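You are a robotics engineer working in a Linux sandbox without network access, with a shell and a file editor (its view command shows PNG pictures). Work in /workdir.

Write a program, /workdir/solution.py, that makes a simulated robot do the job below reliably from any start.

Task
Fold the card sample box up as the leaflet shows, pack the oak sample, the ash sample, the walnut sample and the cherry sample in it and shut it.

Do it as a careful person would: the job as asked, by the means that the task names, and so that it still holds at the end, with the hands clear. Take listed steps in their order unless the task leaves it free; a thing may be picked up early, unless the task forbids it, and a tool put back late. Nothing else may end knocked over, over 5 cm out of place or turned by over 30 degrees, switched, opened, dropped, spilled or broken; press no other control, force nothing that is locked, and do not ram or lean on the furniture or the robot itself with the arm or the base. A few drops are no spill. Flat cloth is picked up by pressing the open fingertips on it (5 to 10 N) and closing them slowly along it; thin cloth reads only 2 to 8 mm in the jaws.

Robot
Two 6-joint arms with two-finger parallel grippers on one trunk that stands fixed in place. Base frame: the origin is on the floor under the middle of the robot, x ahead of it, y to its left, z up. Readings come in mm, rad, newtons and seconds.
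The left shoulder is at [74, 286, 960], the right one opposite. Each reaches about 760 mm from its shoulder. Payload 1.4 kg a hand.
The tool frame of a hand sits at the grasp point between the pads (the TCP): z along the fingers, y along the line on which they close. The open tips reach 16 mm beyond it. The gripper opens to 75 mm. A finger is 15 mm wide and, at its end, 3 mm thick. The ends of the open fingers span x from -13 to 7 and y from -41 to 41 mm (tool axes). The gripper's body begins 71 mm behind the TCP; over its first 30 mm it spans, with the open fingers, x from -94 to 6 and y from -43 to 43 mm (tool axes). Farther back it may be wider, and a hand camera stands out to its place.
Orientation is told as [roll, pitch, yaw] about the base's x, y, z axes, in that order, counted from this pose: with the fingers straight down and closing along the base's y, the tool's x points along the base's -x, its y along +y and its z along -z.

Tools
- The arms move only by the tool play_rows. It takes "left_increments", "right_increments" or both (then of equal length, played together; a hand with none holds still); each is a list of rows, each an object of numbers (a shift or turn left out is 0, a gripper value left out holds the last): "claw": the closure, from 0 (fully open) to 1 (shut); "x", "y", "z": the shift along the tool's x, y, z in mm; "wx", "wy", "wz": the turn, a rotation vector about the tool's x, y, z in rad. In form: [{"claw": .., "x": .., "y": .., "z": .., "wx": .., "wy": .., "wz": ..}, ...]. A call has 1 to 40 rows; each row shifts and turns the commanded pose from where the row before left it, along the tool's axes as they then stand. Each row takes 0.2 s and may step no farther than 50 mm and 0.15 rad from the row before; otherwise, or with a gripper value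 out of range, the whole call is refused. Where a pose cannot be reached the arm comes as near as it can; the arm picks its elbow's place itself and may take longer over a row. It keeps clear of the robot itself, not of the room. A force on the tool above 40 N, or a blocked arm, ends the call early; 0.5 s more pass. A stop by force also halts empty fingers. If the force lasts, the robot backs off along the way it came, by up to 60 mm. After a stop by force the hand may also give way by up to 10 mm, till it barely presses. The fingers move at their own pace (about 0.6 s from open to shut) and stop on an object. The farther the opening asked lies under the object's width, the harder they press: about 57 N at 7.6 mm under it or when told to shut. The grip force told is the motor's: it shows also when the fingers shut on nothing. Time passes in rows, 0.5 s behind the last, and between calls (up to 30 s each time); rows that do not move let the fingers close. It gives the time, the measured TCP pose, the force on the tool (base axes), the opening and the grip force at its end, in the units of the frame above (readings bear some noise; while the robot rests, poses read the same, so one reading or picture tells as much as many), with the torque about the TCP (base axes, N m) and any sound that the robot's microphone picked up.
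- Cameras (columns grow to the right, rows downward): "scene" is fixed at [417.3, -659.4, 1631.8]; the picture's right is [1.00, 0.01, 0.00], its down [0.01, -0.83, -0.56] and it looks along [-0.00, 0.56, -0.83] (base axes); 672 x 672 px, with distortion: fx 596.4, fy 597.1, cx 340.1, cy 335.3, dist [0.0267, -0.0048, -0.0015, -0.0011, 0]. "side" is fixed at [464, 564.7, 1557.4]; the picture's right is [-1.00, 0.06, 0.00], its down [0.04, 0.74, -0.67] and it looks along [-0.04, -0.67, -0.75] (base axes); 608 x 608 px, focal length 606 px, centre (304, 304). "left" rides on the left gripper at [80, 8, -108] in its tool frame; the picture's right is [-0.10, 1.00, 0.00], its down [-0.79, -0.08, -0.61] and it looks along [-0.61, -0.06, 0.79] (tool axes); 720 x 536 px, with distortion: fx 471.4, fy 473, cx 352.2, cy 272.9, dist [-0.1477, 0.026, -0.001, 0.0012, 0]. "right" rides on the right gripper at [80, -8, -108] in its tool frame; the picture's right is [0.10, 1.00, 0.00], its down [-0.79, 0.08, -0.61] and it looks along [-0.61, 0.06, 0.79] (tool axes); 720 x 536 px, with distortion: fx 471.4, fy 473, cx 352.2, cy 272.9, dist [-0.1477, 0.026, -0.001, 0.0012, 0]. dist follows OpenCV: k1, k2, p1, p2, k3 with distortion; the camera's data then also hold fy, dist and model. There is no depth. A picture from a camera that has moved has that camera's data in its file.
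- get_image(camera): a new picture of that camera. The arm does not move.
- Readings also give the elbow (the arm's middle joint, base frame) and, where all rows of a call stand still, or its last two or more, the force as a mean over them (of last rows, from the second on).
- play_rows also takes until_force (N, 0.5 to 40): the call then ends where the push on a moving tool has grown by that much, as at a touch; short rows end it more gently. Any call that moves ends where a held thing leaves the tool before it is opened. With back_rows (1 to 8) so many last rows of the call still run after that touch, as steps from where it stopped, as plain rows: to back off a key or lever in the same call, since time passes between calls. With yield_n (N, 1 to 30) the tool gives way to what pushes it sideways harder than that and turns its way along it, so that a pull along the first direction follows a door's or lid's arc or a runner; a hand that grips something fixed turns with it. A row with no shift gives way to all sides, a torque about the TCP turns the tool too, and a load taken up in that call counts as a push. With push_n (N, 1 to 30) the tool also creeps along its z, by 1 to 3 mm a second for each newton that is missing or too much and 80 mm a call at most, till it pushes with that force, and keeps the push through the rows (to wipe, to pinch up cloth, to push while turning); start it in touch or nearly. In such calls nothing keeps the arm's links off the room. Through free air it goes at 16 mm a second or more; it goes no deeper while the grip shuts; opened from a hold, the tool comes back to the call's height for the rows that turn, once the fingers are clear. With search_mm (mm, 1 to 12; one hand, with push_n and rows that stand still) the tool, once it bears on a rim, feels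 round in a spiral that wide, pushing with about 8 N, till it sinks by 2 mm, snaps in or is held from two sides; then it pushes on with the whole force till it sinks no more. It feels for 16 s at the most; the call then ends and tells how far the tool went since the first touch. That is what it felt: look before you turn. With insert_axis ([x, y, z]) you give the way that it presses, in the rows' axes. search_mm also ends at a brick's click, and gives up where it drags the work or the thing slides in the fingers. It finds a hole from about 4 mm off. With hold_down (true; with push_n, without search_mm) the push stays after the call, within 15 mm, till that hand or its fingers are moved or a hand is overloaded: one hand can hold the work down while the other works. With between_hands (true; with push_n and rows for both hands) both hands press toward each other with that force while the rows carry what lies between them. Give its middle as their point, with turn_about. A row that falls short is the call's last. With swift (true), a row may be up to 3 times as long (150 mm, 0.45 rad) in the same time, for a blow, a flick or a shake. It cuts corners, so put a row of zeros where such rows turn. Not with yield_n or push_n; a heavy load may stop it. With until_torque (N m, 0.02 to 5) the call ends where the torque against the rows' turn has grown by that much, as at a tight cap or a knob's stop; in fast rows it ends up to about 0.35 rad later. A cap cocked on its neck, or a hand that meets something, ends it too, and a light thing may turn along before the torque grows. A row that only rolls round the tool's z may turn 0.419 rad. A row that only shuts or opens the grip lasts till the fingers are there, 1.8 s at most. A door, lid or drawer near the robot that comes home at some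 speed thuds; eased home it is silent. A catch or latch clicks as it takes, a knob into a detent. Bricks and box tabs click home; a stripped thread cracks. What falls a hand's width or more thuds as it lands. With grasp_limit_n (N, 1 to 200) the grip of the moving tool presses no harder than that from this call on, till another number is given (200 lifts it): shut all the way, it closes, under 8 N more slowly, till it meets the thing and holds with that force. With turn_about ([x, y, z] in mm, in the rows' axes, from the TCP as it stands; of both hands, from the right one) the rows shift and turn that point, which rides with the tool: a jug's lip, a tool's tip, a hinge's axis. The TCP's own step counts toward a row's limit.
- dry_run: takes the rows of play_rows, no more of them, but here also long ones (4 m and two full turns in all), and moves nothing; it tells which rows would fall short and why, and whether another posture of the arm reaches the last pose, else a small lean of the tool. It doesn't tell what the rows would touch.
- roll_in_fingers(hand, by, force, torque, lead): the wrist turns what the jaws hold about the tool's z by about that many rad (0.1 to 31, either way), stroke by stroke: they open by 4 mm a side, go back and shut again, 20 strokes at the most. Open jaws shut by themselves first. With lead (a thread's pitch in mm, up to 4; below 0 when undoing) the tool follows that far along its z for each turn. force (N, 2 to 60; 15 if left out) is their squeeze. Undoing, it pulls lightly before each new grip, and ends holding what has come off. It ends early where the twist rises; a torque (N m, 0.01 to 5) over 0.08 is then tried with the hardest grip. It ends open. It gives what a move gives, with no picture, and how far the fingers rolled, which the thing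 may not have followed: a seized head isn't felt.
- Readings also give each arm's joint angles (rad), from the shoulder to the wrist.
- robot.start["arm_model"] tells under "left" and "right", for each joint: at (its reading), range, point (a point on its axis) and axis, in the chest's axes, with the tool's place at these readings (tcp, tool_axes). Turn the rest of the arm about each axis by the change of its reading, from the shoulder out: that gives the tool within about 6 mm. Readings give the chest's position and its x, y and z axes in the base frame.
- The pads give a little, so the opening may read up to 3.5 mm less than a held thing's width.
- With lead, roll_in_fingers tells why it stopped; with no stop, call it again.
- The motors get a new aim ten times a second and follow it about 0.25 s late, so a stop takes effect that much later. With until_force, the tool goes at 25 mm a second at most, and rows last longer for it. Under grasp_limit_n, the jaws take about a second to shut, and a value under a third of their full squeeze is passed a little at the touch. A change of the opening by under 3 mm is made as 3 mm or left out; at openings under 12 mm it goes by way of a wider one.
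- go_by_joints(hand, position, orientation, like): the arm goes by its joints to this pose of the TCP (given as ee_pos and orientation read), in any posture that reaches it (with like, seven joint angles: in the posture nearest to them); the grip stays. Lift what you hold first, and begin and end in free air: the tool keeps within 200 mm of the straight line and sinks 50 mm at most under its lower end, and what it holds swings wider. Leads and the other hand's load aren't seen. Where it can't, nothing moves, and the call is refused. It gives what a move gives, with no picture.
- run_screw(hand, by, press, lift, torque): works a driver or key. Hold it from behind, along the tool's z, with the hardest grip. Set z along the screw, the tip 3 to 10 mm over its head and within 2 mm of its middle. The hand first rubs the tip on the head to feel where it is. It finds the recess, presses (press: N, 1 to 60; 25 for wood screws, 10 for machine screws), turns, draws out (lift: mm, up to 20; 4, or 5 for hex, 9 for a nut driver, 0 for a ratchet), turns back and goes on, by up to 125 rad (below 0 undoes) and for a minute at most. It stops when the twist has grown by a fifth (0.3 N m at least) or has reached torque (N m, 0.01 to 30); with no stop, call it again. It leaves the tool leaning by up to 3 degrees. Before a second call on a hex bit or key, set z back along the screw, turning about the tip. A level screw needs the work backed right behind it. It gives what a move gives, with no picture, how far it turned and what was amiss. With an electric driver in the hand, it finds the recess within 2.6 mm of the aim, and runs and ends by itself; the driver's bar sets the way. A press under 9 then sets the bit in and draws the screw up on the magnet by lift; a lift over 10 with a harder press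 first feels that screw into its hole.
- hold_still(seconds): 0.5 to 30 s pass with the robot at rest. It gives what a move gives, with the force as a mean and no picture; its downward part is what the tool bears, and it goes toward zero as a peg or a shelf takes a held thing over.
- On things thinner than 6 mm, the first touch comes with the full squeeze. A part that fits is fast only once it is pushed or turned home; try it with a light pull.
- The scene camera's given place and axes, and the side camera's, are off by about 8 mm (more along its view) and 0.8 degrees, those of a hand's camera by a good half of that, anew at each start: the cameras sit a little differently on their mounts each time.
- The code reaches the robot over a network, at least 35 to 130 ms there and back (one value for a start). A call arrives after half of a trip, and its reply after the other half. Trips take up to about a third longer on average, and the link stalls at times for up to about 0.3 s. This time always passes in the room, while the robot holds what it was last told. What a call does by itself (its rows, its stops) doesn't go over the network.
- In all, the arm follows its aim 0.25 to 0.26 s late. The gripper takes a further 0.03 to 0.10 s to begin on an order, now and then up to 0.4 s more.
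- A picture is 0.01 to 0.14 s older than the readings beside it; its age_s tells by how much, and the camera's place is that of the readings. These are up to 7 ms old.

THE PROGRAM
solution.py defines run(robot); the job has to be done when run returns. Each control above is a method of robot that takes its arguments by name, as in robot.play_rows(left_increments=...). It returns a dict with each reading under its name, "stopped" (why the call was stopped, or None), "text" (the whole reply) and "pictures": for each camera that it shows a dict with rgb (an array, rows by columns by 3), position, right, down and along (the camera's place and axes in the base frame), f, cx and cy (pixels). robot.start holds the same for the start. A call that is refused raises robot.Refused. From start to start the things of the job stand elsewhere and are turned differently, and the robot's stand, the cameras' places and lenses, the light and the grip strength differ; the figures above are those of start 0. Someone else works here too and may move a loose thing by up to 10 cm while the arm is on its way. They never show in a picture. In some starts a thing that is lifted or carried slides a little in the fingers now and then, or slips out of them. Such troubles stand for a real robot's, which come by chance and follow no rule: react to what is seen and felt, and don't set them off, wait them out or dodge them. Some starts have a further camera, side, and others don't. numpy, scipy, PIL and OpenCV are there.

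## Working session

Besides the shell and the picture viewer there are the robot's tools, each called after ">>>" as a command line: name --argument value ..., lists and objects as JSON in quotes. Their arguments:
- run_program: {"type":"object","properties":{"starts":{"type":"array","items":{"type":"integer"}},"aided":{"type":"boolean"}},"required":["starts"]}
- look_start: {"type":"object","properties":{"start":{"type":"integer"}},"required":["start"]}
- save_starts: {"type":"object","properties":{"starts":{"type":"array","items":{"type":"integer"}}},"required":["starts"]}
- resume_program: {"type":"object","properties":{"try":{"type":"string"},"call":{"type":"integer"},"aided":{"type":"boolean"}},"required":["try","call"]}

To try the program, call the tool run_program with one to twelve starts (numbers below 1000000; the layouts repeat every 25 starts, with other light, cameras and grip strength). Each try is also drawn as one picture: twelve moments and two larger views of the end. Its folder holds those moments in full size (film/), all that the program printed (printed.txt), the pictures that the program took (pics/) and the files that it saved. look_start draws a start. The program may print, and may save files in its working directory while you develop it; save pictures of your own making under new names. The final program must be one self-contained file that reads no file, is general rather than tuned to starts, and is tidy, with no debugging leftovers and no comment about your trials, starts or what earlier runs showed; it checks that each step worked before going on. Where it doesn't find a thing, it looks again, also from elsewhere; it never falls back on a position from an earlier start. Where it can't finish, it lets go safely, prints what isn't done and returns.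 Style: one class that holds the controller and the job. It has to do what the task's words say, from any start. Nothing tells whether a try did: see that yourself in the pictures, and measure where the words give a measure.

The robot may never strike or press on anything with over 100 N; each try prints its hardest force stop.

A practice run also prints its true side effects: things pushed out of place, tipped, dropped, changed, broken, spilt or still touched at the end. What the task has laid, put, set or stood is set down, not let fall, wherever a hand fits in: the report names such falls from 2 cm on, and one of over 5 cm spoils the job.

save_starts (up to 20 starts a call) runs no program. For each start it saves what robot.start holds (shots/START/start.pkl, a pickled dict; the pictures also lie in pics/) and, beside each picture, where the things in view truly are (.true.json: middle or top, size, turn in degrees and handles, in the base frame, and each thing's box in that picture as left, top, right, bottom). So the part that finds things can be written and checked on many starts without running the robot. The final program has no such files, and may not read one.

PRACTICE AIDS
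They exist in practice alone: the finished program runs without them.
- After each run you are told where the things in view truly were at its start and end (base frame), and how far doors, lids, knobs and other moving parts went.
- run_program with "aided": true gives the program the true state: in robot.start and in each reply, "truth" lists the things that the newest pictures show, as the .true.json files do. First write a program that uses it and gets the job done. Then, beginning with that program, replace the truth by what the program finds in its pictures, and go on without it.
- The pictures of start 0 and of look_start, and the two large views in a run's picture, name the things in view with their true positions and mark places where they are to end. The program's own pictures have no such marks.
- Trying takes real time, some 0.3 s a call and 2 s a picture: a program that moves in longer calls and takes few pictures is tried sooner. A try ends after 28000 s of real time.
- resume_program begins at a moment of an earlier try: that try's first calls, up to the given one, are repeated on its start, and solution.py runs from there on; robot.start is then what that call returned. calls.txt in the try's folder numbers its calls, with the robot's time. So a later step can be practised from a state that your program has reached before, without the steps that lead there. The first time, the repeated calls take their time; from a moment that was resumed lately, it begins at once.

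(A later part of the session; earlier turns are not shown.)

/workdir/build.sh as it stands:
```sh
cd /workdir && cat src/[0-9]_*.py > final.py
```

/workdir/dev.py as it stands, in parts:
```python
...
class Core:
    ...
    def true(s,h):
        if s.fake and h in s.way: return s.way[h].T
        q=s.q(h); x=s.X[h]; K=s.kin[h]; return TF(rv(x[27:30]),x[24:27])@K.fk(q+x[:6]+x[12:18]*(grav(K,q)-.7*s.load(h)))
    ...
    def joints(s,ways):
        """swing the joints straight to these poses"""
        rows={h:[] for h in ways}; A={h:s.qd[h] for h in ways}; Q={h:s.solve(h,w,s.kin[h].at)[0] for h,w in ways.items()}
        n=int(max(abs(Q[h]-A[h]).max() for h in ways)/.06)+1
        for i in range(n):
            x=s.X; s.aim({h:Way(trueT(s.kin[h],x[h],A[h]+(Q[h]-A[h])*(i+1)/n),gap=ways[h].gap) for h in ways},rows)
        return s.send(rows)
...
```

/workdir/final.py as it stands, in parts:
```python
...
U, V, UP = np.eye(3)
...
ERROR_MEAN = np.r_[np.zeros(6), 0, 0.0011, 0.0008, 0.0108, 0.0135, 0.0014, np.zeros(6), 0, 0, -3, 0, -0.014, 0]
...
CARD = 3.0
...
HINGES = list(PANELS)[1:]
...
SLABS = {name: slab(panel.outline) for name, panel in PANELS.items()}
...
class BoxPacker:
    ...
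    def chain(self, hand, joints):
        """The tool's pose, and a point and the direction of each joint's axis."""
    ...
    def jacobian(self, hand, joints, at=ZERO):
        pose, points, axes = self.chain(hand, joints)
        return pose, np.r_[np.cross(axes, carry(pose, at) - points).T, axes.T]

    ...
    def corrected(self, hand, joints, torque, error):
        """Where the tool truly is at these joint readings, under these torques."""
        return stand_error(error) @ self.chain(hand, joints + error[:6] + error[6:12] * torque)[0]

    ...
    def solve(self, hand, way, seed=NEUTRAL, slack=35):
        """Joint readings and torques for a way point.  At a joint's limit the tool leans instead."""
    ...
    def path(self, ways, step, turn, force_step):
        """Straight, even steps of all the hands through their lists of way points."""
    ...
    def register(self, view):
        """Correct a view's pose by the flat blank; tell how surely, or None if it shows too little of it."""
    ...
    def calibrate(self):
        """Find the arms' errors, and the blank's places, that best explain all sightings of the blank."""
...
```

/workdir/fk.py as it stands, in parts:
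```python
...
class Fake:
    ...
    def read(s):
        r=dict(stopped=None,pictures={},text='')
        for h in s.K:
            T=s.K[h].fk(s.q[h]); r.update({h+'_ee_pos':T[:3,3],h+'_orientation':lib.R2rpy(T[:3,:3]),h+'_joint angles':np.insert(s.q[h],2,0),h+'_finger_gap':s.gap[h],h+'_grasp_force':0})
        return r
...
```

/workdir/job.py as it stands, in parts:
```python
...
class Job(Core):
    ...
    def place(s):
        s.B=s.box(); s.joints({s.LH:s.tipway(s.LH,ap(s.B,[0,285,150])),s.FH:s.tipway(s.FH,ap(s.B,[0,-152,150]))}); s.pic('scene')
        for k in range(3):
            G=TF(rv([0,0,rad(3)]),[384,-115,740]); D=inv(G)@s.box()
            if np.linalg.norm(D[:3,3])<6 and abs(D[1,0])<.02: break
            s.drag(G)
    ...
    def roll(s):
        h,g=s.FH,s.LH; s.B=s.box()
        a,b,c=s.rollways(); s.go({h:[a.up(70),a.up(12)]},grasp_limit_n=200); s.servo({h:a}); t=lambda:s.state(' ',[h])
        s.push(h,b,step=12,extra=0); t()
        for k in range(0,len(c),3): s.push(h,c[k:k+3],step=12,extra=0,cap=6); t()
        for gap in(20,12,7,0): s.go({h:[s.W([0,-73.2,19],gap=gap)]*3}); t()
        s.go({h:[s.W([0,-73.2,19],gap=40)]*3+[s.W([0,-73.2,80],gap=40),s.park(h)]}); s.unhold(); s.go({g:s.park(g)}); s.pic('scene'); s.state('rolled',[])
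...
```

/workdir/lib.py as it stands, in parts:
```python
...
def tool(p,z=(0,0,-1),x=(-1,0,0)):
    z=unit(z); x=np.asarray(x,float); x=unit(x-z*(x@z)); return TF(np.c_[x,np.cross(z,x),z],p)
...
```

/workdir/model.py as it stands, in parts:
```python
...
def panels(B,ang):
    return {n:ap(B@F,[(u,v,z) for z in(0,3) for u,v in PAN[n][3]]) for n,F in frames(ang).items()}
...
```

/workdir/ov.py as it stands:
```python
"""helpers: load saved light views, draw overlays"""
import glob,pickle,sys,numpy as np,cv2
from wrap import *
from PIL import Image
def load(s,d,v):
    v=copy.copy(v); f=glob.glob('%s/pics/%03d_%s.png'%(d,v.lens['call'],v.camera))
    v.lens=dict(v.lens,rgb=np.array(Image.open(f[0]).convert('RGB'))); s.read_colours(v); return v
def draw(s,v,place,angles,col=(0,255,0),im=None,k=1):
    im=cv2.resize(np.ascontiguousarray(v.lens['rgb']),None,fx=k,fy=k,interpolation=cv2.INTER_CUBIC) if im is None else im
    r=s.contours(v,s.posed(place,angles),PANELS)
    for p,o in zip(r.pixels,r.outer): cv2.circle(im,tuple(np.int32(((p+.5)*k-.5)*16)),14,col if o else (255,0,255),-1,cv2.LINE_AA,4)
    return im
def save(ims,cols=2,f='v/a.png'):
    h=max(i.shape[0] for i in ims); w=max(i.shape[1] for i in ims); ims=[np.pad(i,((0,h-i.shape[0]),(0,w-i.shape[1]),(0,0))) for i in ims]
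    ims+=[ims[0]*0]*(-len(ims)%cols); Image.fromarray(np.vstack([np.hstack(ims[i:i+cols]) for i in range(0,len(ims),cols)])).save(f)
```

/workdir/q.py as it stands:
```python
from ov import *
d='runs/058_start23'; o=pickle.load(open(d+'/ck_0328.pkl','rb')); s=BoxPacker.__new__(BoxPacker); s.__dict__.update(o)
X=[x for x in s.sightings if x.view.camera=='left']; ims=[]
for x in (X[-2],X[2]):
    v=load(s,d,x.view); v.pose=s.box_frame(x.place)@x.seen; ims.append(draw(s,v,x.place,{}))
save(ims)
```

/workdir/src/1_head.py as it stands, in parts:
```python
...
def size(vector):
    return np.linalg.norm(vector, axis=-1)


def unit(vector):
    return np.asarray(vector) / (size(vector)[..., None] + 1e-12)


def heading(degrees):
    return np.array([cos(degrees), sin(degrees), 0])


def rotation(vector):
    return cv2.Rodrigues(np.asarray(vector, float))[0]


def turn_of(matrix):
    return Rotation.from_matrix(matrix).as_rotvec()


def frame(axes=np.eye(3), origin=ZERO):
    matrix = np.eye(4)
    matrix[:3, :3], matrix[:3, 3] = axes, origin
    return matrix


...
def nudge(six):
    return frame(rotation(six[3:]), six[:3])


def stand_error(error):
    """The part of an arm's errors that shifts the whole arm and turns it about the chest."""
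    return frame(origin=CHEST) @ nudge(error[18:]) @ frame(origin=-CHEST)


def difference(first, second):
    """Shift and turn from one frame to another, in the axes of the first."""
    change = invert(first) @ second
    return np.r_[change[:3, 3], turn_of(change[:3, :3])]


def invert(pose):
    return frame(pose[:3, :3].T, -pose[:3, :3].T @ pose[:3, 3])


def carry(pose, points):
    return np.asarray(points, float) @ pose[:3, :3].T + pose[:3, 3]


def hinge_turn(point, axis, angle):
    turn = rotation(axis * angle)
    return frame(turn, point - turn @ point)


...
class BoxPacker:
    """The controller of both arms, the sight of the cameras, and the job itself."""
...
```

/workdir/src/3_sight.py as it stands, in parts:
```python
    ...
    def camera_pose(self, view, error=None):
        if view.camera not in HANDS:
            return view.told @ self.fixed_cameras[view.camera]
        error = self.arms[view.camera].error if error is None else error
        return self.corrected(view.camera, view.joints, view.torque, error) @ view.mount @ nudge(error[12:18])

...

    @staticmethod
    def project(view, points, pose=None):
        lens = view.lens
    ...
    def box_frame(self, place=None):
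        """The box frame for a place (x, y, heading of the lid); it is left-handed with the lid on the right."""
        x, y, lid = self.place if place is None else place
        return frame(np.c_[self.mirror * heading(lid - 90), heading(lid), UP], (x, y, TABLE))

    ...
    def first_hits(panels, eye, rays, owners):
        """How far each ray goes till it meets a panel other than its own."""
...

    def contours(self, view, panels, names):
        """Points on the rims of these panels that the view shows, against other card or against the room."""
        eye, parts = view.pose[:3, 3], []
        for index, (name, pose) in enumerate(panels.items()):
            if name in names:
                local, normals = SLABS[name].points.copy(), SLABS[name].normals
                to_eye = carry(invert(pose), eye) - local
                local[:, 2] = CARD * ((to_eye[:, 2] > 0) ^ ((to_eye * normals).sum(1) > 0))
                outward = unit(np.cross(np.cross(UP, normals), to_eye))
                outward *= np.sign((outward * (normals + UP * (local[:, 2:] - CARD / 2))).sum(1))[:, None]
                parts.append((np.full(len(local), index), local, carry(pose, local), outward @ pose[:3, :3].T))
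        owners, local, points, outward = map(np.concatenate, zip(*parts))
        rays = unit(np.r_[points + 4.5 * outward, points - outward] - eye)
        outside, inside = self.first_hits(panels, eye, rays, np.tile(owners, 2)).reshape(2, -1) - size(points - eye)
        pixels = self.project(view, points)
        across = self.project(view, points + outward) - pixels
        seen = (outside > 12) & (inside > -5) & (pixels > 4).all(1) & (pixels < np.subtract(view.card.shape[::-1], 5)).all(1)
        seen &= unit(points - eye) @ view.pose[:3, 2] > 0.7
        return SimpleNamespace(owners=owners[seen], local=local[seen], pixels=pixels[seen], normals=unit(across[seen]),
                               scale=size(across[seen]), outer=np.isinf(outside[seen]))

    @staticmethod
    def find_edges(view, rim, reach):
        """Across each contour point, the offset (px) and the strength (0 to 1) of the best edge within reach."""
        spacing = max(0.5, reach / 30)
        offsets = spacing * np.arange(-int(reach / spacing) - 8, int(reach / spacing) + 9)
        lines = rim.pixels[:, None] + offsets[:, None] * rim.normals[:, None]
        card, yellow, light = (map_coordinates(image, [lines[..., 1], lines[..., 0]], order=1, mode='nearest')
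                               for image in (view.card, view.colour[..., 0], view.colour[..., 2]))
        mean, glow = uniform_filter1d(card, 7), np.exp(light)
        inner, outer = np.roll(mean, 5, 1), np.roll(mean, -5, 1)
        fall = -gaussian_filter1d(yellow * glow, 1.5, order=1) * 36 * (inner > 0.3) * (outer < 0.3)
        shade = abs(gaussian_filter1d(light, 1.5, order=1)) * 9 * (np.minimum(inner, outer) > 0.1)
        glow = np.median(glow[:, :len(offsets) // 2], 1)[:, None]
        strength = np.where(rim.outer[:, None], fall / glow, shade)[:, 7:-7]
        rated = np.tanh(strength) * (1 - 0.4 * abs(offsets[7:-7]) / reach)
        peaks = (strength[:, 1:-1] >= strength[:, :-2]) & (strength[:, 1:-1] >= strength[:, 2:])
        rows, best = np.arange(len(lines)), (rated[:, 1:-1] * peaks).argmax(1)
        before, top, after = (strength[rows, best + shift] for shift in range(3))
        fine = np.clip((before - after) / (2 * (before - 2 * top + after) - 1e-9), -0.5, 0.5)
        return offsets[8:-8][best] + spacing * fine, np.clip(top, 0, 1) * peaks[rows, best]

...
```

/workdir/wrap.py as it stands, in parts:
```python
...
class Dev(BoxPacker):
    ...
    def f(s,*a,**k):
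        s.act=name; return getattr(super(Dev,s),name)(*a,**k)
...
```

View /workdir/v/a.png

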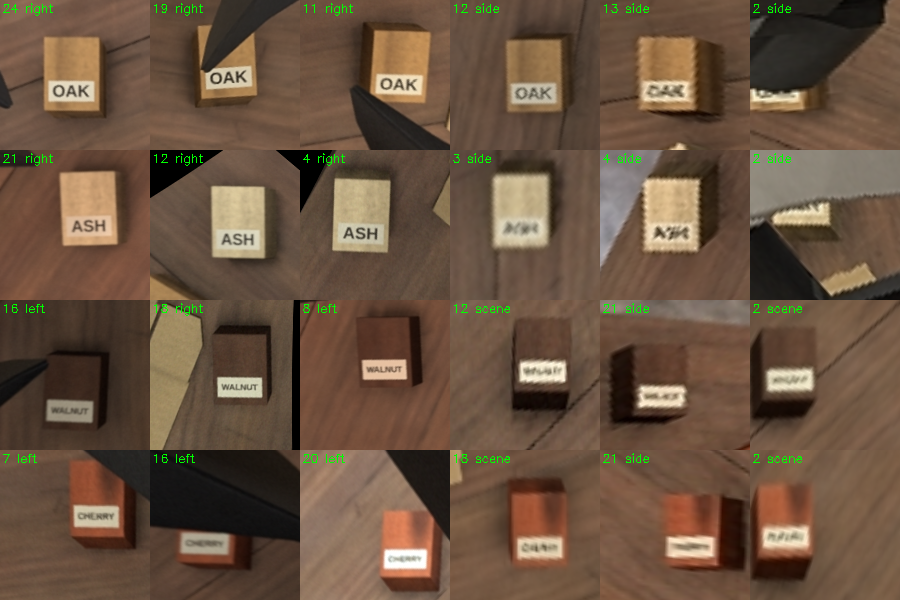

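```bash
cd /workdir && ls runs/058_start23/pics | grep png | sed 's/.png//' | tr '\n' ' '; grep -c get_image runs/058_start23/calls.txt; grep get_image runs/058_start23/calls.txt | awk '{printf "%s ",$1}'; wc -l runs/058_start23/calls.txt
```

```text
000_left 000_right 000_scene 000_side 006_scene 007_side 010_scene 011_side 014_right 016_right 019_right 021_right 024_right 027_right 031_left 033_left 036_left 039_left 041_left 044_left 049_scene 050_side 054_scene 055_side 058_scene 059_side 060_left 061_right 064_left 088_scene 089_side 090_left 091_right 140_left 141_right 142_scene 168_left 169_right 171_scene 194_left 195_right 196_scene 215_left 216_right 217_scene 220_scene 221_side 223_right 225_right 227_right 230_right 232_right 234_right 237_right 239_right 241_right 245_left 247_left 249_left 252_left 254_left 256_left 258_left 261_left 263_left 267_scene 268_side 271_scene 272_side 291_left 292_right 293_scene 304_left 305_right 307_scene 323_left 324_right 325_scene 345_left 346_right 347_scene 363_left 364_right 365_scene 383_left 384_right 385_scene 400_left 401_right 403_scene 418_left 419_right 420_scene 438_left 439_right 440_scene 455_left 456_right 457_scene 472_left 473_right 474_scene 98
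5 6 9 10 12 14 16 18 20 22 25 27 29 31 33 35 39 40 43 44 47 48 49 50 52 73 74 75 76 120 121 122 146 147 148 169 170 171 189 190 191 194 195 197 199 201 203 205 207 209 211 213 216 218 220 222 224 226 228 230 232 236 237 240 241 258 259 260 271 272 273 288 289 290 309 310 311 326 327 328 346 347 348 363 364 365 380 381 382 400 401 402 417 418 419 434 435 436 438 runs/058_start23/calls.txt
```

```bash
cd /workdir && python3 - <<'E'
s=open('ov.py').read()
s=s.replace("""    v=copy.copy(v); f=glob.glob('%s/pics/%03d_%s.png'%(d,v.lens['call'],v.camera))
""","""    v=copy.copy(v); calls=[int(l.split()[0]) for l in open(d+'/calls.txt') if 'get_image' in l]
    pics=sorted(glob.glob(d+'/pics/*.png'),key=lambda f:int(os.path.basename(f).split('_')[0])); f=[pics[calls.index(v.lens['call'])-len(calls)]]; assert v.camera in f[0][-10:]
""")
open('ov.py','w').write(s)
E
python3 q.py
```

```text
(no output)
```

View /workdir/v/a.png

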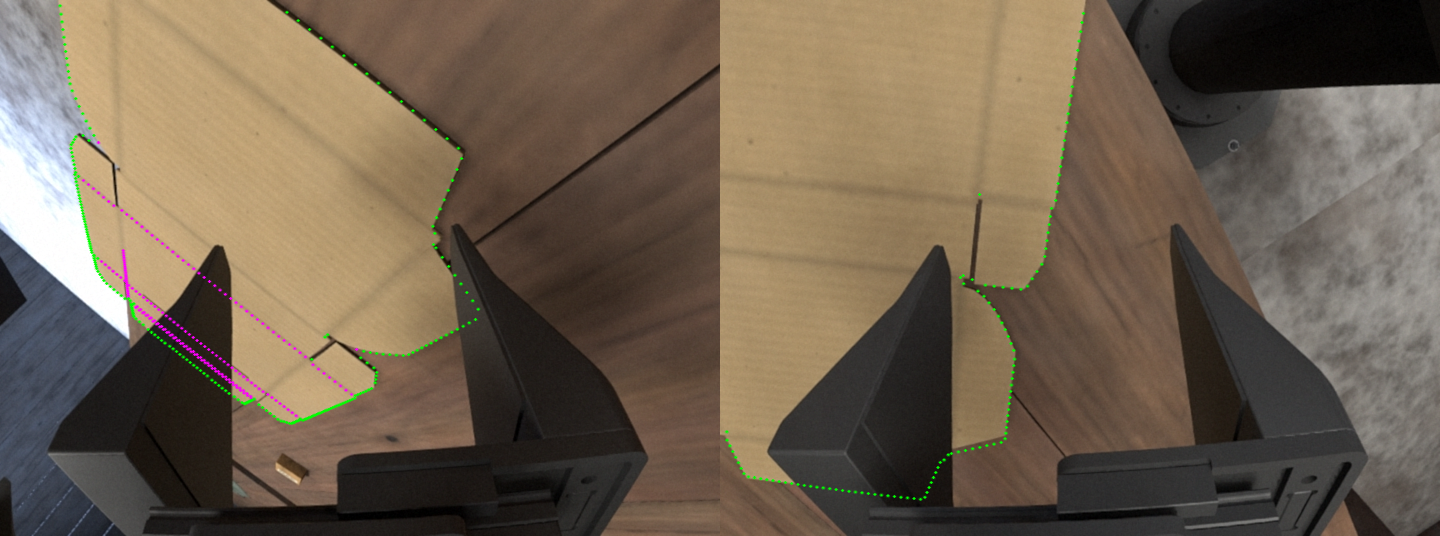

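```bash
cd /workdir && python3 - <<'E'
s=open('src/3_sight.py').read()
old=s[s.index("    def contours"):s.index("    @staticmethod\n    def find_edges")]
new='''    def contours(self, view, panels, names):
        """Points on the rims of these panels that the view shows, against other card or against the room.

        A cut face that is turned from the light looks dark, so there the rim ends with the broad face.
        """
        eye, parts = view.pose[:3, 3], []
        for index, (name, pose) in enumerate(panels.items()):
            if name in names:
                local, normals = SLABS[name].points.copy(), SLABS[name].normals
                to_eye = unit(carry(invert(pose), eye) - local)
                face, cut = np.sign(to_eye[:, 2]), (to_eye * normals).sum(1)
                lit = (cut > 0) & (normals @ pose[2, :3] > face * pose[2, 2] - 0.3)
                local[:, 2] = CARD * ((face > 0) ^ lit)
                outward = unit(np.cross(np.cross(UP, normals), to_eye))
                outward *= np.sign((outward * (normals - UP * (face * cut)[:, None])).sum(1))[:, None]
                parts.append((np.full(len(local), index), local, carry(pose, local), outward @ pose[:3, :3].T,
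                              CARD * np.maximum(cut, 0) * ~lit))
        owners, local, points, outward, dark = map(np.concatenate, zip(*parts))
        rays = unit(np.r_[points + 4.5 * outward, points - outward] - eye)
        outside, inside = self.first_hits(panels, eye, rays, np.tile(owners, 2)).reshape(2, -1) - size(points - eye)
        pixels = self.project(view, points)
        across = self.project(view, points + outward) - pixels
        seen = (outside > 12) & (inside > -5) & (pixels > 4).all(1) & (pixels < np.subtract(view.card.shape[::-1], 5)).all(1)
        seen &= unit(points - eye) @ view.pose[:3, 2] > 0.7
        return SimpleNamespace(owners=owners[seen], local=local[seen], pixels=pixels[seen], normals=unit(across[seen]),
                               dark=(across * dark[:, None])[seen], outer=np.isinf(outside[seen]))

'''
s=s.replace(old,new)
old=s[s.index("        card, yellow, light = (map_coordinates"):s.index("        fall = -gaussian")]
new='''        card, beyond, yellow, light = (
            map_coordinates(image, [at[..., 1], at[..., 0]], order=1, mode='nearest') for image, at in (
                (view.card, lines), (view.card, lines + rim.dark[:, None]),
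                (view.colour[..., 0], lines), (view.colour[..., 2], lines)))
        inner, outer = np.roll(uniform_filter1d(card, 7), 5, 1), np.roll(uniform_filter1d(beyond, 7), -5, 1)
        glow = np.exp(light)
'''
s=s.replace(old,new)
open('src/3_sight.py','w').write(s)
E
sh build.sh; cat > t5.py <<'E'
from ov import *
np.set_printoptions(precision=3,suppress=True,linewidth=200)
for f in sys.argv[1:]:
    d=os.path.dirname(f); o=pickle.load(open(f,'rb')); s=BoxPacker.__new__(BoxPacker); s.__dict__.update(o)
    G=o['G']; true={x.round:np.r_[carry(invert(G),[*x.place[:2],0])[:2],x.place[2]] for x in s.sightings}; keep=[]
    for x in s.sightings:
        v=load(s,d,x.view); s.place=x.place; s.angles=dict.fromkeys(HINGES,0.); v.pose=s.camera_pose(v)
        x.doubt=s.register(v); x.seen=invert(s.box_frame())@v.pose; x.place=true[x.round].copy()
        if x.doubt is not None: keep.append(x)
    s.sightings=keep
    for a in s.arms.values(): a.error=ERROR_MEAN.copy()
    s.calibrate(); print(f,'gauge',s.place-true[s.sightings[-1].round])
    for h,a in s.arms.items():
        e=a.error; print(' ',h,'off',e[:6],'sag',(e[6:12]*1000).round(1),'cam',e[12:15].round(1),e[15:18],'base',e[18:21].round(1),e[21:])
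        E=np.array([difference(x.view.pose,s.camera_pose(x.view)) for x in s.sightings if x.view.camera==h])
        print('    res mm',size(E[:,:3]).round(1),'mrad',(size(E[:,3:])*1000).round().astype(int))
E
python3 t5.py runs/058_start0/ck_0261.pkl runs/058_start23/ck_0328.pkl runs/058_start4/ck_0234.pkl
```

```text
runs/058_start0/ck_0261.pkl gauge [-6.107  1.187  0.117]
  left off [-0.025  0.002 -0.008  0.053 -0.042  0.016] sag [-0.   0.8  1.1 10.4 15.7  1.4] cam [-2.1 -3.2  0. ] [ 0.004 -0.002 -0.   ] base [ 1.   1.3 -2.9] [-0.005 -0.013 -0.   ]
    res mm [1.3 1.5 3.8 0.1 2.5 0.2 1.1 2.5 2.6 1.4 1.2 0.6 1.5 3.2 0.7] mrad [ 1  7 10  3  4  2  2 11  6  3  5  2  3  3  4]
  right off [ 0.012 -0.002  0.014 -0.006  0.012  0.003] sag [ 0.   0.9  0.6 13.4 15.7  1.7] cam [-1.1  4.7  1.5] [0.002 0.004 0.004] base [-0.2 -1.4 -0.8] [-0.002 -0.015 -0.   ]
    res mm [1.9 1.3 1.  1.6 0.6 1.1 1.2 1.  0.7 1.2 0.7 0.4 0.4 0.9 0.3] mrad [5 2 5 4 3 2 5 5 4 2 3 1 3 3 3]
runs/058_start23/ck_0328.pkl gauge [-14.51    0.706   0.641]
  left off [-0.009 -0.003 -0.027  0.134 -0.009  0.009] sag [-0.   1.2  1.6 10.2 15.7  1.4] cam [ 5.5 -5.4 -6.9] [ 0.004  0.007 -0.001] base [ 1.6  2.5 -6.4] [-0.005 -0.009 -0.001]
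    res mm [ 2.5  5.1  8.   2.   3.7  1.4  5.1  2.1  3.1  2.2  4.9 10.3  2.9] mrad [ 5 11 13  1  6  9  3  3  7  3  5  2  8]
  right off [ 0.024  0.001  0.018  0.022  0.018 -0.041] sag [-0.   0.8  0.7 12.3 15.9  1.8] cam [-3.9  3.9 -4.1] [ 0.001 -0.001  0.001] base [ 0.2 -2.7 -1.9] [-0.004 -0.018  0.   ]
    res mm [1.2 1.4 0.5 0.7 1.4 1.  1.7 1.  0.6 1.3 2.1 0.2 0.7 0.5 0.9] mrad [3 3 4 2 5 1 5 4 3 2 6 2 3 3 2]
runs/058_start4/ck_0234.pkl gauge [-1.111 -2.602  0.293]
  left off [ 0.018 -0.007  0.003 -0.015  0.02  -0.096] sag [-0.   1.   0.6 12.9 15.8  1.8] cam [ 4.4 -1.5 -3. ] [0.008 0.003 0.003] base [-0.4 -2.3 -1.2] [ 0.    -0.01  -0.001]
    res mm [0.9 0.4 0.3 0.8 1.1 1.7 0.3 0.8 0.9 1.4 0.6 0.7 0.8 0.8] mrad [4 1 4 3 4 5 2 4 3 4 2 3 5 2]
  right off [-0.011 -0.006  0.008  0.008  0.013 -0.022] sag [-0.   1.1  0.9 12.4 16.1  1.5] cam [ 4.9  0.1 11.3] [-0.001  0.002 -0.005] base [ 0.6  2.8 -2.1] [ 0.001 -0.015  0.001]
    res mm [1.3 1.3 1.8 0.4 0.4 0.1 0.8 1.3 3.  0.8 0.7 0.3 0.8 1.  0.6] mrad [3 7 3 2 2 2 2 9 8 2 4 1 3 4 5]
```

```bash
cd /workdir && cat > t6.py <<'E'
from ov import *
np.set_printoptions(precision=3,suppress=True,linewidth=200)
for f,h in(('runs/058_start23/ck_0328.pkl','left'),('runs/058_start0/ck_0261.pkl','left')):
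  d=os.path.dirname(f); o=pickle.load(open(f,'rb')); s=BoxPacker.__new__(BoxPacker); s.__dict__.update(o)
  G=o['G']; X=[x for x in s.sightings if x.view.camera==h][-9:]; ims=[]
  for x in X:
    v=load(s,d,x.view); s.place=x.place; s.angles=dict.fromkeys(HINGES,0.); v.pose=s.camera_pose(v); s.register(v); x.seen=invert(s.box_frame())@v.pose; x.v=v
  B=s.box_frame(np.r_[carry(invert(G),[*X[0].place[:2],0])[:2],X[0].place[2]]); arm=s.arms[h]
  def pose(v,e,L):
    q=v.joints+e[:6]+e[6:12]*v.torque; P=np.eye(4)
    for i in range(6): P=P@hinge_turn(arm.points[i],arm.axes[i],q[i]-arm.zero[i])@frame(origin=L[i])
    return stand_error(e)@P@arm.tool@v.mount@nudge(e[12:18])
  for j in range(-1,5):
    def res(z):
        L=np.zeros((6,3)); L[j]=z[24:]*(j>=0); return np.array([difference(B@x.seen,pose(x.view,z[:24],L)) for x in X])
    r=least_squares(lambda z:np.r_[(res(z)/([1]*3+[.003]*3)).ravel(),(z[:24]-ERROR_MEAN)/ERROR_SPREAD,z[24:]/20],np.r_[ERROR_MEAN,np.zeros(3)],x_scale=np.r_[ERROR_SPREAD,[5]*3]); z=r.x
    print(j,'cost %.0f'%r.cost,'L',z[24:].round(1),'off',z[:6],'cam',z[12:15].round(1),'base',z[18:21].round(1),size(res(z)[:,:3]).round(1))
print(arm.points.round(1),arm.axes.round(2),arm.zero)
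E
python3 t6.py
```

```text
-1 cost 121 L [0. 0. 0.] off [-0.011  0.    -0.029  0.131 -0.009  0.007] cam [ 4.6 -6.7 -4.8] base [15.6  6.3 -3.1] [3.9 1.9 4.3 2.8 4.2 2.9 4.7 7.9 4.2]
0 cost 99 L [ 5.4  8.7 -4.1] off [-0.003  0.003 -0.038  0.14  -0.013  0.014] cam [ 4.8 -6.  -5.9] base [13.2 -0.2 -3. ] [3.3 1.5 3.9 2.9 6.2 2.4 2.  5.5 3.2]
1 cost 100 L [ 8.8  4.5 -3. ] off [-0.003 -0.012 -0.016  0.132 -0.013  0.013] cam [ 4.7 -5.9 -5.8] base [13.1  0.4 -3.8] [3.4 1.7 4.  2.8 6.3 2.2 2.  5.5 3.3]
2 cost 95 L [ 5.8  8.1 19.9] off [-0.003  0.002  0.042  0.062 -0.012  0.013] cam [ 5.  -6.  -5.8] base [13.1 -0.2 -8.3] [3.3 1.2 3.7 3.2 6.1 2.3 1.8 5.5 3.3]
3 cost 89 L [6.7 8.2 9.6] off [-0.002  0.022 -0.052  0.141 -0.013  0.013] cam [ 4.2 -9.3 -1.7] base [10.1  1.6 -8.8] [4.4 1.5 3.  2.7 4.8 3.3 1.6 5.3 2.5]
4 cost 117 L [ 2.4  1.5 -0.4] off [-0.008 -0.001 -0.029  0.134 -0.012  0.01 ] cam [ 4.4 -6.5 -5. ] base [14.8  5.5 -4.8] [4.2 1.4 4.4 2.5 4.9 2.3 4.6 7.1 4.2]
-1 cost 28 L [0. 0. 0.] off [-0.027  0.004 -0.012  0.055 -0.042  0.015] cam [-1.9 -3.3  1.2] base [ 5.4  1.7 -2.8] [1.2 2.3 1.7 1.  1.9 1.3 1.7 2.4 0.3]
0 cost 27 L [ 1.5  2.  -0.6] off [-0.025  0.005 -0.013  0.057 -0.043  0.017] cam [-1.8 -3.2  0.9] base [ 4.8  0.1 -3. ] [1.1 2.3 1.6 0.9 2.4 1.1 1.1 1.8 0.2]
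1 cost 27 L [3.3 0.2 0.2] off [-0.025 -0.004 -0.006  0.059 -0.043  0.017] cam [-1.8 -3.6  1.4] base [ 4.2  0.6 -4.2] [1.1 2.1 1.5 1.1 2.4 1.2 1.  2.  0.3]
2 cost 26 L [1.3 2.3 8. ] off [-0.026  0.005  0.019  0.027 -0.043  0.017] cam [-1.7 -3.   0.7] base [ 5.2 -0.4 -4.7] [1.1 2.2 1.6 1.  2.4 1.1 1.  1.7 0.3]
3 cost 25 L [1.  2.9 3.8] off [-0.025  0.015 -0.02   0.055 -0.043  0.017] cam [-2.1 -4.1  2.1] base [ 4.2  0.2 -4. ] [1.7 1.9 1.4 0.8 1.7 1.2 1.  1.5 1. ]
4 cost 27 L [ 0.2  1.2 -2.7] off [-0.026  0.007 -0.012  0.054 -0.043  0.016] cam [-1.9 -1.6 -1.1] base [ 5.4  1.1 -2.8] [1.5 2.  1.8 0.8 2.1 1.  1.7 1.9 0.5]
[[  60.2  299.9  919. ]
 [  74.6  286.   959.9]
 [ 129.5  233.  1212.6]
 [ 310.5   58.5 1193.6]
 [ 339.8   30.3 1120.2]
 [ 311.4   57.  1084.3]] [[ 0.    0.   -1.  ]
 [ 0.69  0.72  0.  ]
 [ 0.69  0.72  0.  ]
 [ 0.69  0.72  0.  ]
 [ 0.72 -0.69  0.01]
 [-0.    0.02  1.  ]] [0.767 0.293 1.593 1.24  1.558 0.766]
```

```bash
cd /workdir && cat > t6.py <<'E'
from ov import *
np.set_printoptions(precision=3,suppress=True,linewidth=200)
f,h='runs/058_start23/ck_0328.pkl','left'
d=os.path.dirname(f); o=pickle.load(open(f,'rb')); s=BoxPacker.__new__(BoxPacker); s.__dict__.update(o)
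G=o['G']; X=[x for x in s.sightings if x.view.camera==h][-9:]; ims=[]
for x in X:
    v=load(s,d,x.view); s.place=x.place; s.angles=dict.fromkeys(HINGES,0.); v.pose=s.camera_pose(v); s.register(v); x.seen=invert(s.box_frame())@v.pose; x.v=v
B=s.box_frame(np.r_[carry(invert(G),[*X[0].place[:2],0])[:2],X[0].place[2]]); arm=s.arms[h]
# TCP displacement for a mount error that makes it smallest
def disp(m): return np.array([(B@x.seen@invert(x.view.mount@nudge(m)))[:3,3]-s.chain(h,x.view.joints)[0][:3,3] for x in X])
r=least_squares(lambda m:np.r_[(disp(m)-disp(m).mean(0)).ravel(),m/([4]*3+[.008]*3)],np.zeros(6)); print('mount',r.x); m=r.x
for x,dd in zip(X,disp(m)):
    T=B@x.seen@invert(x.view.mount@nudge(m)); P,J=s.jacobian(h,x.view.joints); w=turn_of(T[:3,:3]@P[:3,:3].T)
    dq=least_squares(lambda d:difference(T,s.chain(h,x.view.joints+d)[0])*([1]*3+[100]*3),np.zeros(6)).x
    print(x.view.joints.round(2),'d',dd.round(1),'dq',(dq*1000).round(),'tau',x.view.torque.round(2))
E
python3 t6.py
```

```text
mount [  3.247 -11.635   0.738   0.006   0.001  -0.001]
[ 0.4   0.81  1.41  0.68  1.13 -0.52] d [-2.7 20.1  8.1] dq [ -39.   65. -156.  227.   -6.  -28.] tau [ 0.   10.79  5.09  0.54  0.18 -0.01]
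[0.66 0.5  1.96 0.55 1.99 0.17] d [ 0.5 16.2 10.6] dq [-42.  30. -91. 157. -15. -40.] tau [ 0.    8.11  4.34  0.39 -0.18  0.01]
[0.6  1.08 0.89 1.19 1.25 1.71] d [-4.  19.5  7.2] dq [ -27.   90. -200.  242.    4.  -21.] tau [ 0.   12.08  5.11  0.23  0.17  0.  ]
[ 0.71  0.22  2.53 -0.29  1.53  1.32] d [ 1.  24.8 -9.3] dq [-73.   4. -45. 163. -43. -55.] tau [ 0.    5.71  3.98  1.07  0.04 -0.02]
[0.16 0.73 1.69 0.93 1.23 0.09] d [ 6.8  9.  18.9] dq [ -26.   79. -181.  219.    5.  -24.] tau [ 0.    9.24  3.97 -0.08  0.15 -0.01]
[ 0.38  0.07  2.35  0.09  1.36 -1.17] d [-3.8 16.  -7.7] dq [-54.  43. -79. 159. -40. -36.] tau [0.   5.64 5.09 1.02 0.06 0.01]
[1.11 1.14 0.65 1.38 2.04 0.15] d [ 8.2 21.9  9.9] dq [ -34.  108. -227.  215.    5.  -30.] tau [ 0.   12.3   5.13  0.19 -0.2   0.01]
[ 0.18  1.06  1.01  1.22  1.07 -0.83] d [-8.4 11.7 14.2] dq [ -23.   91. -195.  230.   -1.  -14.] tau [ 0.   11.69  4.79  0.01  0.2  -0.01]
[ 0.61  0.59  1.79  0.99  1.69 -0.93] d [ 8.  12.7 15. ] dq [ -48.   60. -132.  170.   -1.  -37.] tau [ 0.    8.43  4.06 -0.11 -0.07 -0.  ]
```

```bash
cd /workdir && cat > t6.py <<'E'
from ov import *
np.set_printoptions(precision=3,suppress=True,linewidth=200)
D=[]
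for f in('runs/058_start23/ck_0328.pkl','runs/058_start0/ck_0261.pkl','runs/058_start4/ck_0234.pkl'):
  d=os.path.dirname(f); o=pickle.load(open(f,'rb')); s=BoxPacker.__new__(BoxPacker); s.__dict__.update(o); G=o['G']
  for h in HANDS:
    X=[x for x in s.sightings if x.view.camera==h][-9:]
    for x in X:
        v=load(s,d,x.view); s.place=x.place; s.angles=dict.fromkeys(HINGES,0.); v.pose=s.camera_pose(v); s.register(v); x.seen=invert(s.box_frame())@v.pose
    B=s.box_frame(np.r_[carry(invert(G),[*X[0].place[:2],0])[:2],X[0].place[2]]-[0,0,np.degrees(np.arctan2(G[1,0],G[0,0]))])
    D.append((f,h,s.arms[h],[(x.view,B@x.seen) for x in X]))
pickle.dump(D,open('v/cal3.pkl','wb'))
E
python3 t6.py; cat > t7.py <<'E'
from ov import *
np.set_printoptions(precision=3,suppress=True,linewidth=200)
D=pickle.load(open('v/cal3.pkl','rb')); s=BoxPacker.__new__(BoxPacker)
P0=np.array([390,0,800.])
def m0(h,v,e,z): return s.corrected(h,v.joints,v.torque,e)
def m1(h,v,e,z): T=m0(h,v,e,z); return frame(origin=s.jacobian(h,v.joints)[1][:3]@z)@T
def m2(h,v,e,z): T=m0(h,v,e,z); return frame(origin=z.reshape(3,3)@(T[:3,3]-P0))@T
def m3(h,v,e,z): return s.corrected(h,v.joints+z*(v.joints-NEUTRAL),v.torque,e)
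def m4(h,v,e,z): return m0(h,v,e,z)@nudge(z*[100,100,100,1,1,1])
def m5(h,v,e,z): T=m0(h,v,e,z); return frame(origin=z[0]*10*(s.chain(h,v.joints)[0][:3,3]-T[:3,3]))@T
def m6(h,v,e,z): T=m0(h,v,e,z); return frame(rotation(z)@T[:3,:3],T[:3,3])
for m,n in((m0,0),(m1,6),(m2,9),(m3,6),(m5,1),(m6,3)):
  print(m.__name__)
  for f,h,arm,X in D[:6]:
    s.arms={h:arm}; sp=np.r_[ERROR_SPREAD[:18],[15]*3,[.01]*3,[.05]*n]; z0=np.r_[ERROR_MEAN,np.zeros(n)]
    res=lambda z:np.array([difference(T,m(h,v,z[:24],z[24:])@v.mount@nudge(z[12:18])) for v,T in X])
    r=least_squares(lambda z:np.r_[(res(z)/([1]*3+[.003]*3)).ravel(),(z-z0)/sp],z0,x_scale=sp,ftol=1e-4); z=r.x
    print('  cost %.0f'%r.cost,'off',z[:6],'base',z[18:21].round(),'z',z[24:] if f[-14:-12]=='23' or n<4 else '')
E
python3 t7.py
```

```text
m0
  cost 111 off [-0.    -0.002 -0.027  0.13  -0.009  0.008] base [19.  6. -3.] z []
  cost 14 off [ 0.011  0.004  0.018  0.02   0.019 -0.04 ] base [12.  0. -0.] z []
  cost 27 off [-0.016  0.004 -0.011  0.055 -0.042  0.015] base [10.  4. -3.] z []
  cost 9 off [ 0.002 -0.001  0.014 -0.007  0.013  0.003] base [4. 1. 0.] z []
  cost 14 off [ 0.005 -0.007  0.005 -0.017  0.02  -0.095] base [-1. -5. -0.] z []
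  cost 21 off [ 0.002  0.003  0.005  0.007  0.013 -0.022] base [ 6.  1. -1.] z []
m1
  cost 105 off [-0.     0.031  0.017  0.054 -0.01   0.007] base [20.  6. -4.] z [ 0.005 -0.036 -0.042  0.077  0.01   0.039]
  cost 13 off [ 0.01   0.014  0.017  0.011  0.019 -0.04 ] base [11. -0. -1.] z [-0.001 -0.015  0.003  0.005 -0.006 -0.026]
  cost 25 off [-0.016  0.014  0.001  0.034 -0.042  0.015] base [11.  4. -2.] z 
  cost 9 off [ 0.002  0.002  0.007 -0.004  0.013  0.003] base [ 4.  1. -0.] z 
  cost 14 off [ 0.006 -0.005 -0.003 -0.011  0.02  -0.094] base [-1. -5. -1.] z 
  cost 20 off [ 0.     0.005  0.005  0.005  0.013 -0.024] base [ 7. -0. -0.] z 
m2
  cost 58 off [ 0.    -0.002 -0.006  0.114 -0.009  0.008] base [18.  4.  1.] z [-0.057  0.013  0.024  0.005  0.007  0.002  0.017 -0.002 -0.056]
  cost 11 off [ 0.01   0.006  0.025  0.013  0.02  -0.041] base [12.  1.  2.] z [-0.006 -0.005 -0.021 -0.011  0.001 -0.015  0.005 -0.    -0.003]
  cost 21 off [-0.016  0.002 -0.004  0.052 -0.041  0.015] base [10.  4. -2.] z 
  cost 8 off [ 0.002  0.     0.017 -0.013  0.014  0.003] base [4. 1. 2.] z 
  cost 12 off [ 0.006 -0.004  0.008 -0.022  0.019 -0.095] base [-2. -5.  1.] z 
  cost 18 off [ 0.     0.003  0.011  0.002  0.014 -0.023] base [ 6.  2. -0.] z 
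m3
  cost 102 off [-0.001  0.005 -0.009  0.125 -0.009  0.008] base [21.  5. -3.] z [ 0.002 -0.004 -0.012 -0.011 -0.013 -0.002]
  cost 10 off [ 0.012  0.007  0.01   0.027  0.018 -0.04 ] base [11.  0. -1.] z [-0.007 -0.001  0.001 -0.004 -0.008 -0.001]
  cost 20 off [-0.015  0.008 -0.02   0.063 -0.043  0.015] base [10.  5. -3.] z 
  cost 7 off [ 0.003  0.001  0.008 -0.     0.012  0.003] base [ 4.  1. -1.] z 
  cost 10 off [ 0.007 -0.    -0.004 -0.011  0.019 -0.096] base [-2. -5. -2.] z 
  cost 15 off [ 0.005  0.006 -0.002  0.012  0.011 -0.021] base [ 5.  0. -2.] z 
m5
  cost 110 off [-0.     0.004 -0.028  0.126 -0.009  0.007] base [19.  5. -2.] z [-0.006]
  cost 14 off [ 0.011  0.007  0.015  0.021  0.019 -0.04 ] base [12.  0.  0.] z [-0.008]
  cost 26 off [-0.016  0.008 -0.012  0.053 -0.041  0.015] base [ 9.  4. -2.] z [-0.009]
  cost 9 off [ 0.002  0.001  0.008 -0.003  0.013  0.003] base [ 3.  1. -0.] z [-0.03]
  cost 14 off [ 0.005 -0.008  0.005 -0.016  0.02  -0.095] base [-1. -4. -1.] z [-0.012]
  cost 21 off [ 0.002  0.007  0.002  0.007  0.013 -0.021] base [ 5.  1. -1.] z [-0.022]
m6
  cost 107 off [ 0.003 -0.003 -0.023  0.126 -0.006  0.005] base [19.  6. -6.] z [-0.006  0.013  0.006]
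  cost 13 off [ 0.011  0.004  0.019  0.018  0.019 -0.04 ] base [12.  0. -1.] z [ 0.     0.005 -0.001]
  cost 25 off [-0.015  0.003 -0.01   0.056 -0.04   0.014] base [10.  4. -4.] z [-0.008  0.002  0.002]
  cost 9 off [ 0.001 -0.002  0.015 -0.009  0.014  0.003] base [ 3.  2. -1.] z [0.002 0.006 0.001]
  cost 14 off [ 0.004 -0.005  0.005 -0.019  0.019 -0.095] base [-2. -5. -1.] z [ 0.003  0.004 -0.002]
  cost 20 off [ 0.005  0.002  0.007  0.006  0.015 -0.024] base [ 6.  0. -2.] z [ 0.005  0.002 -0.006]
```

```bash
cd /workdir && cat > t7.py <<'E'
from ov import *
np.set_printoptions(precision=3,suppress=True,linewidth=200)
D=pickle.load(open('v/cal3.pkl','rb')); s=BoxPacker.__new__(BoxPacker)
for f,h,arm,X in (D[0],D[2]):
    s.arms={h:arm}; sp=np.r_[ERROR_SPREAD[:18],[15]*3,[.01]*3]; z0=ERROR_MEAN
    pose=lambda v,z:s.corrected(h,v.joints,v.torque,z)@v.mount@nudge(z[12:18])
    res=lambda z:np.array([difference(T,pose(v,z)) for v,T in X])
    r=least_squares(lambda z:np.r_[(res(z)/([1]*3+[.003]*3)).ravel(),(z-z0)/sp],z0,x_scale=sp,ftol=1e-4); z=r.x
    for v,T in X:
        P=pose(v,z); R=np.c_[heading(-np.degrees(v.joints[0])),heading(90-np.degrees(v.joints[0])),UP]
        print(v.joints.round(2),'tcp',s.chain(h,v.joints)[0][:3,3].round(),'res base',(T[:3,3]-P[:3,3]).round(1),'arm',(R.T@(T[:3,3]-P[:3,3])).round(1),'rot arm',(R.T@turn_of(T[:3,:3]@P[:3,:3].T)*1000).round())
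E
python3 t7.py
```

```text
[ 0.4   0.81  1.41  0.68  1.13 -0.52] tcp [465.  74. 808.] res base [0.1 2.1 3.3] arm [-0.7  1.9  3.3] rot arm [5. 2. 4.]
[0.66 0.5  1.96 0.55 1.99 0.17] tcp [361. 142. 807.] res base [ 1.7 -0.3  0.9] arm [1.5 0.8 0.9] rot arm [-7.  4. -0.]
[0.6  1.08 0.89 1.19 1.25 1.71] tcp [422. -64. 827.] res base [-3.8 -2.2  0.1] arm [-1.9 -4.   0.1] rot arm [ 1. -1.  0.]
[ 0.71  0.22  2.53 -0.29  1.53  1.32] tcp [305.  22. 821.] res base [ 0.2  2.6 -0.1] arm [-1.6  2.1 -0.1] rot arm [-1. -3. -1.]
[0.16 0.73 1.69 0.93 1.23 0.09] tcp [359. 193. 796.] res base [ 3.7 -1.1  1.1] arm [ 3.8 -0.5  1.1] rot arm [-0. -2. -6.]
[ 0.38  0.07  2.35  0.09  1.36 -1.17] tcp [412. 164. 872.] res base [ 0.4  1.7 -2. ] arm [-0.3  1.7 -2. ] rot arm [-1. -3.  2.]
[1.11 1.14 0.65 1.38 2.04 0.15] tcp [326. -86. 854.] res base [ 2.2 -3.5 -2.1] arm [ 4.1  0.4 -2.1] rot arm [ 4. -4. -0.]
[ 0.18  1.06  1.01  1.22  1.07 -0.83] tcp [472. 171. 795.] res base [-8.   0.3  0.7] arm [-8.  -1.2  0.7] rot arm [3. 2. 1.]
[ 0.61  0.59  1.79  0.99  1.69 -0.93] tcp [336. 173. 821.] res base [ 3.6  0.5 -1.9] arm [ 2.7  2.5 -1.9] rot arm [-6. -2.  2.]
[ 0.41  0.9   1.25  0.83  1.15 -0.55] tcp [471.  71. 804.] res base [0.2 0.9 0.8] arm [-0.2  0.9  0.8] rot arm [ 2. -0.  2.]
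[0.65 0.57 1.88 0.62 2.01 0.11] tcp [371. 147. 804.] res base [1.  1.  1.7] arm [0.2 1.4 1.7] rot arm [-9.  5. -0.]
[0.61 1.21 0.63 1.38 1.28 1.68] tcp [425. -64. 825.] res base [-1.1 -1.3 -0.3] arm [-0.2 -1.7 -0.3] rot arm [ 2. -0. -4.]
[ 0.68  0.29  2.46 -0.21  1.51  1.26] tcp [314.  27. 806.] res base [ 0.   0.9 -0.5] arm [-0.5  0.7 -0.5] rot arm [ 1. -1.  1.]
[0.17 0.82 1.54 1.05 1.26 0.07] tcp [369. 191. 796.] res base [ 1.7 -0.7  0.5] arm [ 1.8 -0.4  0.5] rot arm [-1.  1. -4.]
[ 0.37  0.16  2.25  0.16  1.36 -1.2 ] tcp [423. 162. 861.] res base [-0.2  0.5 -1.1] arm [-0.4  0.4 -1.1] rot arm [-2. -2.  2.]
[1.1  1.17 0.57 1.44 2.06 0.1 ] tcp [335. -79. 858.] res base [ 0.7 -1.1 -1.2] arm [ 1.2  0.1 -1.2] rot arm [ 1. -3.  1.]
[ 0.2   1.23  0.69  1.45  1.09 -0.85] tcp [481. 167. 796.] res base [-2.4 -0.   0. ] arm [-2.4 -0.5  0. ] rot arm [ 1. -1. -0.]
[ 0.6   0.66  1.69  1.09  1.73 -0.97] tcp [348. 177. 823.] res base [ 0.2 -0.2  0. ] arm [ 0.3 -0.1  0. ] rot arm [ 2. -2.  4.]
```

```bash
cd /workdir && cat > t7.py <<'E'
from ov import *
np.set_printoptions(precision=3,suppress=True,linewidth=200)
D=pickle.load(open('v/cal3.pkl','rb')); s=BoxPacker.__new__(BoxPacker)
P0=np.array([390,0,800.])
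def m0(h,v,e,z): return s.corrected(h,v.joints,v.torque,e)
def links(h,v,e,z):
    arm=s.arms[h]; q=v.joints+e[:6]+e[6:12]*v.torque; P=np.eye(4); L=z.reshape(6,3)*300
    for i in range(6): P=P@hinge_turn(arm.points[i],arm.axes[i],q[i]-arm.zero[i])@frame(origin=L[i])
    return stand_error(e)@P@arm.tool
def sines(h,v,e,z): q=v.joints; return s.corrected(h,q+z[:6]*np.sin(q)+z[6:]*np.cos(q),v.torque,e)
def sines2(h,v,e,z): q=v.joints; return s.corrected(h,q+z[:6]*np.sin(2*q)+z[6:]*np.cos(2*q),v.torque,e)
def comp(h,v,e,z):
    q=v.joints; J=s.jacobian(h,q)[1]; d=J[:3]@e[:6]; dq=np.r_[np.linalg.solve(J[:3,:3],d),0,0,0]
    return s.corrected(h,q-z[0]*10*dq,v.torque,e)
def comp2(h,v,e,z):
    q=v.joints; J=s.jacobian(h,q)[1]; d=J[:3]@e[:6]; dq=np.linalg.pinv(J[:3])@d
    return s.corrected(h,q-z[0]*10*dq,v.torque,e)
def cyl(h,v,e,z):
    T=m0(h,v,e,z); R=np.c_[heading(-np.degrees(v.joints[0])),heading(90-np.degrees(v.joints[0])),UP]
    return frame(origin=R@z.reshape(3,3)@(R.T@(T[:3,3]-s.arms[h].points[0])-[400,0,-120]))@T
def quad(h,v,e,z):
    T=m0(h,v,e,z); return frame(origin=z[:9].reshape(3,3)@(T[:3,3]-P0)+z[9:].reshape(3,2)@T[:2,2]*300)@T
for m,n in((links,18),(sines,12),(sines2,12),(comp,1),(comp2,1),(cyl,9),(quad,15)):
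  print(m.__name__)
  for f,h,arm,X in (D[0],D[2]):
    s.arms={h:arm}; sp=np.r_[ERROR_SPREAD[:18],[15]*3,[.01]*3,[.1]*n]; z0=np.r_[ERROR_MEAN,np.zeros(n)]
    res=lambda z:np.array([difference(T,m(h,v,z[:24],z[24:])@v.mount@nudge(z[12:18])) for v,T in X])
    r=least_squares(lambda z:np.r_[(res(z)/([1]*3+[.003]*3)).ravel(),(z-z0)/sp],z0,x_scale=sp,ftol=1e-4); z=r.x
    print('  cost %.0f'%r.cost,'off',z[:6],'base',z[18:21].round(),'z',z[24:].round(2))
E
python3 t7.py
```

```text
links
  cost 67 off [ 0.004  0.03   0.034  0.043 -0.012  0.015] base [13.  1. -4.] z [ 0.04 -0.03 -0.02 -0.02  0.03 -0.02 -0.01  0.02  0.07  0.01  0.    0.05  0.   -0.   -0.01 -0.03  0.02 -0.01]
  cost 21 off [-0.015  0.015  0.016  0.02  -0.043  0.015] base [ 7.  4. -4.] z [ 0.02 -0.01 -0.01 -0.    0.01  0.   -0.    0.01  0.03 -0.    0.    0.02  0.    0.   -0.01 -0.01 -0.01 -0.01]
sines
  cost 85 off [ 0.002 -0.031  0.049  0.047  0.024  0.007] base [21.  5.  4.] z [ 0.    0.02 -0.06  0.04 -0.03 -0.   -0.    0.05  0.02  0.07  0.01  0.  ]
  cost 16 off [-0.008 -0.002  0.007  0.021 -0.038  0.016] base [9. 5. 0.] z [-0.01  0.01 -0.03  0.03 -0.   -0.   -0.01  0.02 -0.01  0.03  0.01 -0.  ]
sines2
  cost 69 off [-0.001  0.016  0.03   0.061  0.003  0.007] base [21.  5. 13.] z [ 0.    0.02  0.02  0.03  0.01 -0.   -0.    0.03  0.03  0.01  0.01  0.  ]
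  cost 16 off [-0.015  0.014 -0.007  0.04  -0.043  0.015] base [9. 5. 3.] z [-0.    0.01 -0.    0.01  0.01 -0.    0.    0.01  0.01  0.   -0.    0.  ]
comp
  cost 110 off [-0.    -0.013 -0.026  0.139 -0.01   0.006] base [19.  6. -5.] z [0.01]
  cost 26 off [-0.016 -0.003 -0.01   0.06  -0.043  0.014] base [10.  4. -4.] z [0.01]
comp2
  cost 111 off [-0.    -0.004 -0.027  0.133 -0.009  0.007] base [19.  6. -4.] z [0.]
  cost 27 off [-0.017  0.001 -0.011  0.059 -0.042  0.015] base [10.  4. -3.] z [0.01]
cyl
  cost 61 off [-0.002 -0.005 -0.027  0.135 -0.007  0.006] base [16.  8. -5.] z [-0.02  0.01  0.09 -0.01  0.05 -0.    0.01 -0.   -0.06]
  cost 20 off [-0.017  0.004 -0.02   0.066 -0.04   0.014] base [ 8.  6. -6.] z [-0.   -0.    0.04  0.    0.03 -0.02 -0.01  0.   -0.03]
quad
  cost 53 off [-0.001 -0.    -0.014  0.118 -0.008  0.007] base [17.  5.  2.] z [-0.05  0.01  0.03  0.    0.01 -0.02  0.02 -0.   -0.06  0.    0.    0.01 -0.01 -0.    0.  ]
  cost 18 off [-0.017  0.008 -0.011  0.052 -0.041  0.014] base [ 9.  4. -3.] z [-0.01  0.    0.    0.01  0.01 -0.02  0.01  0.   -0.04  0.01  0.    0.01  0.01 -0.    0.01]
```

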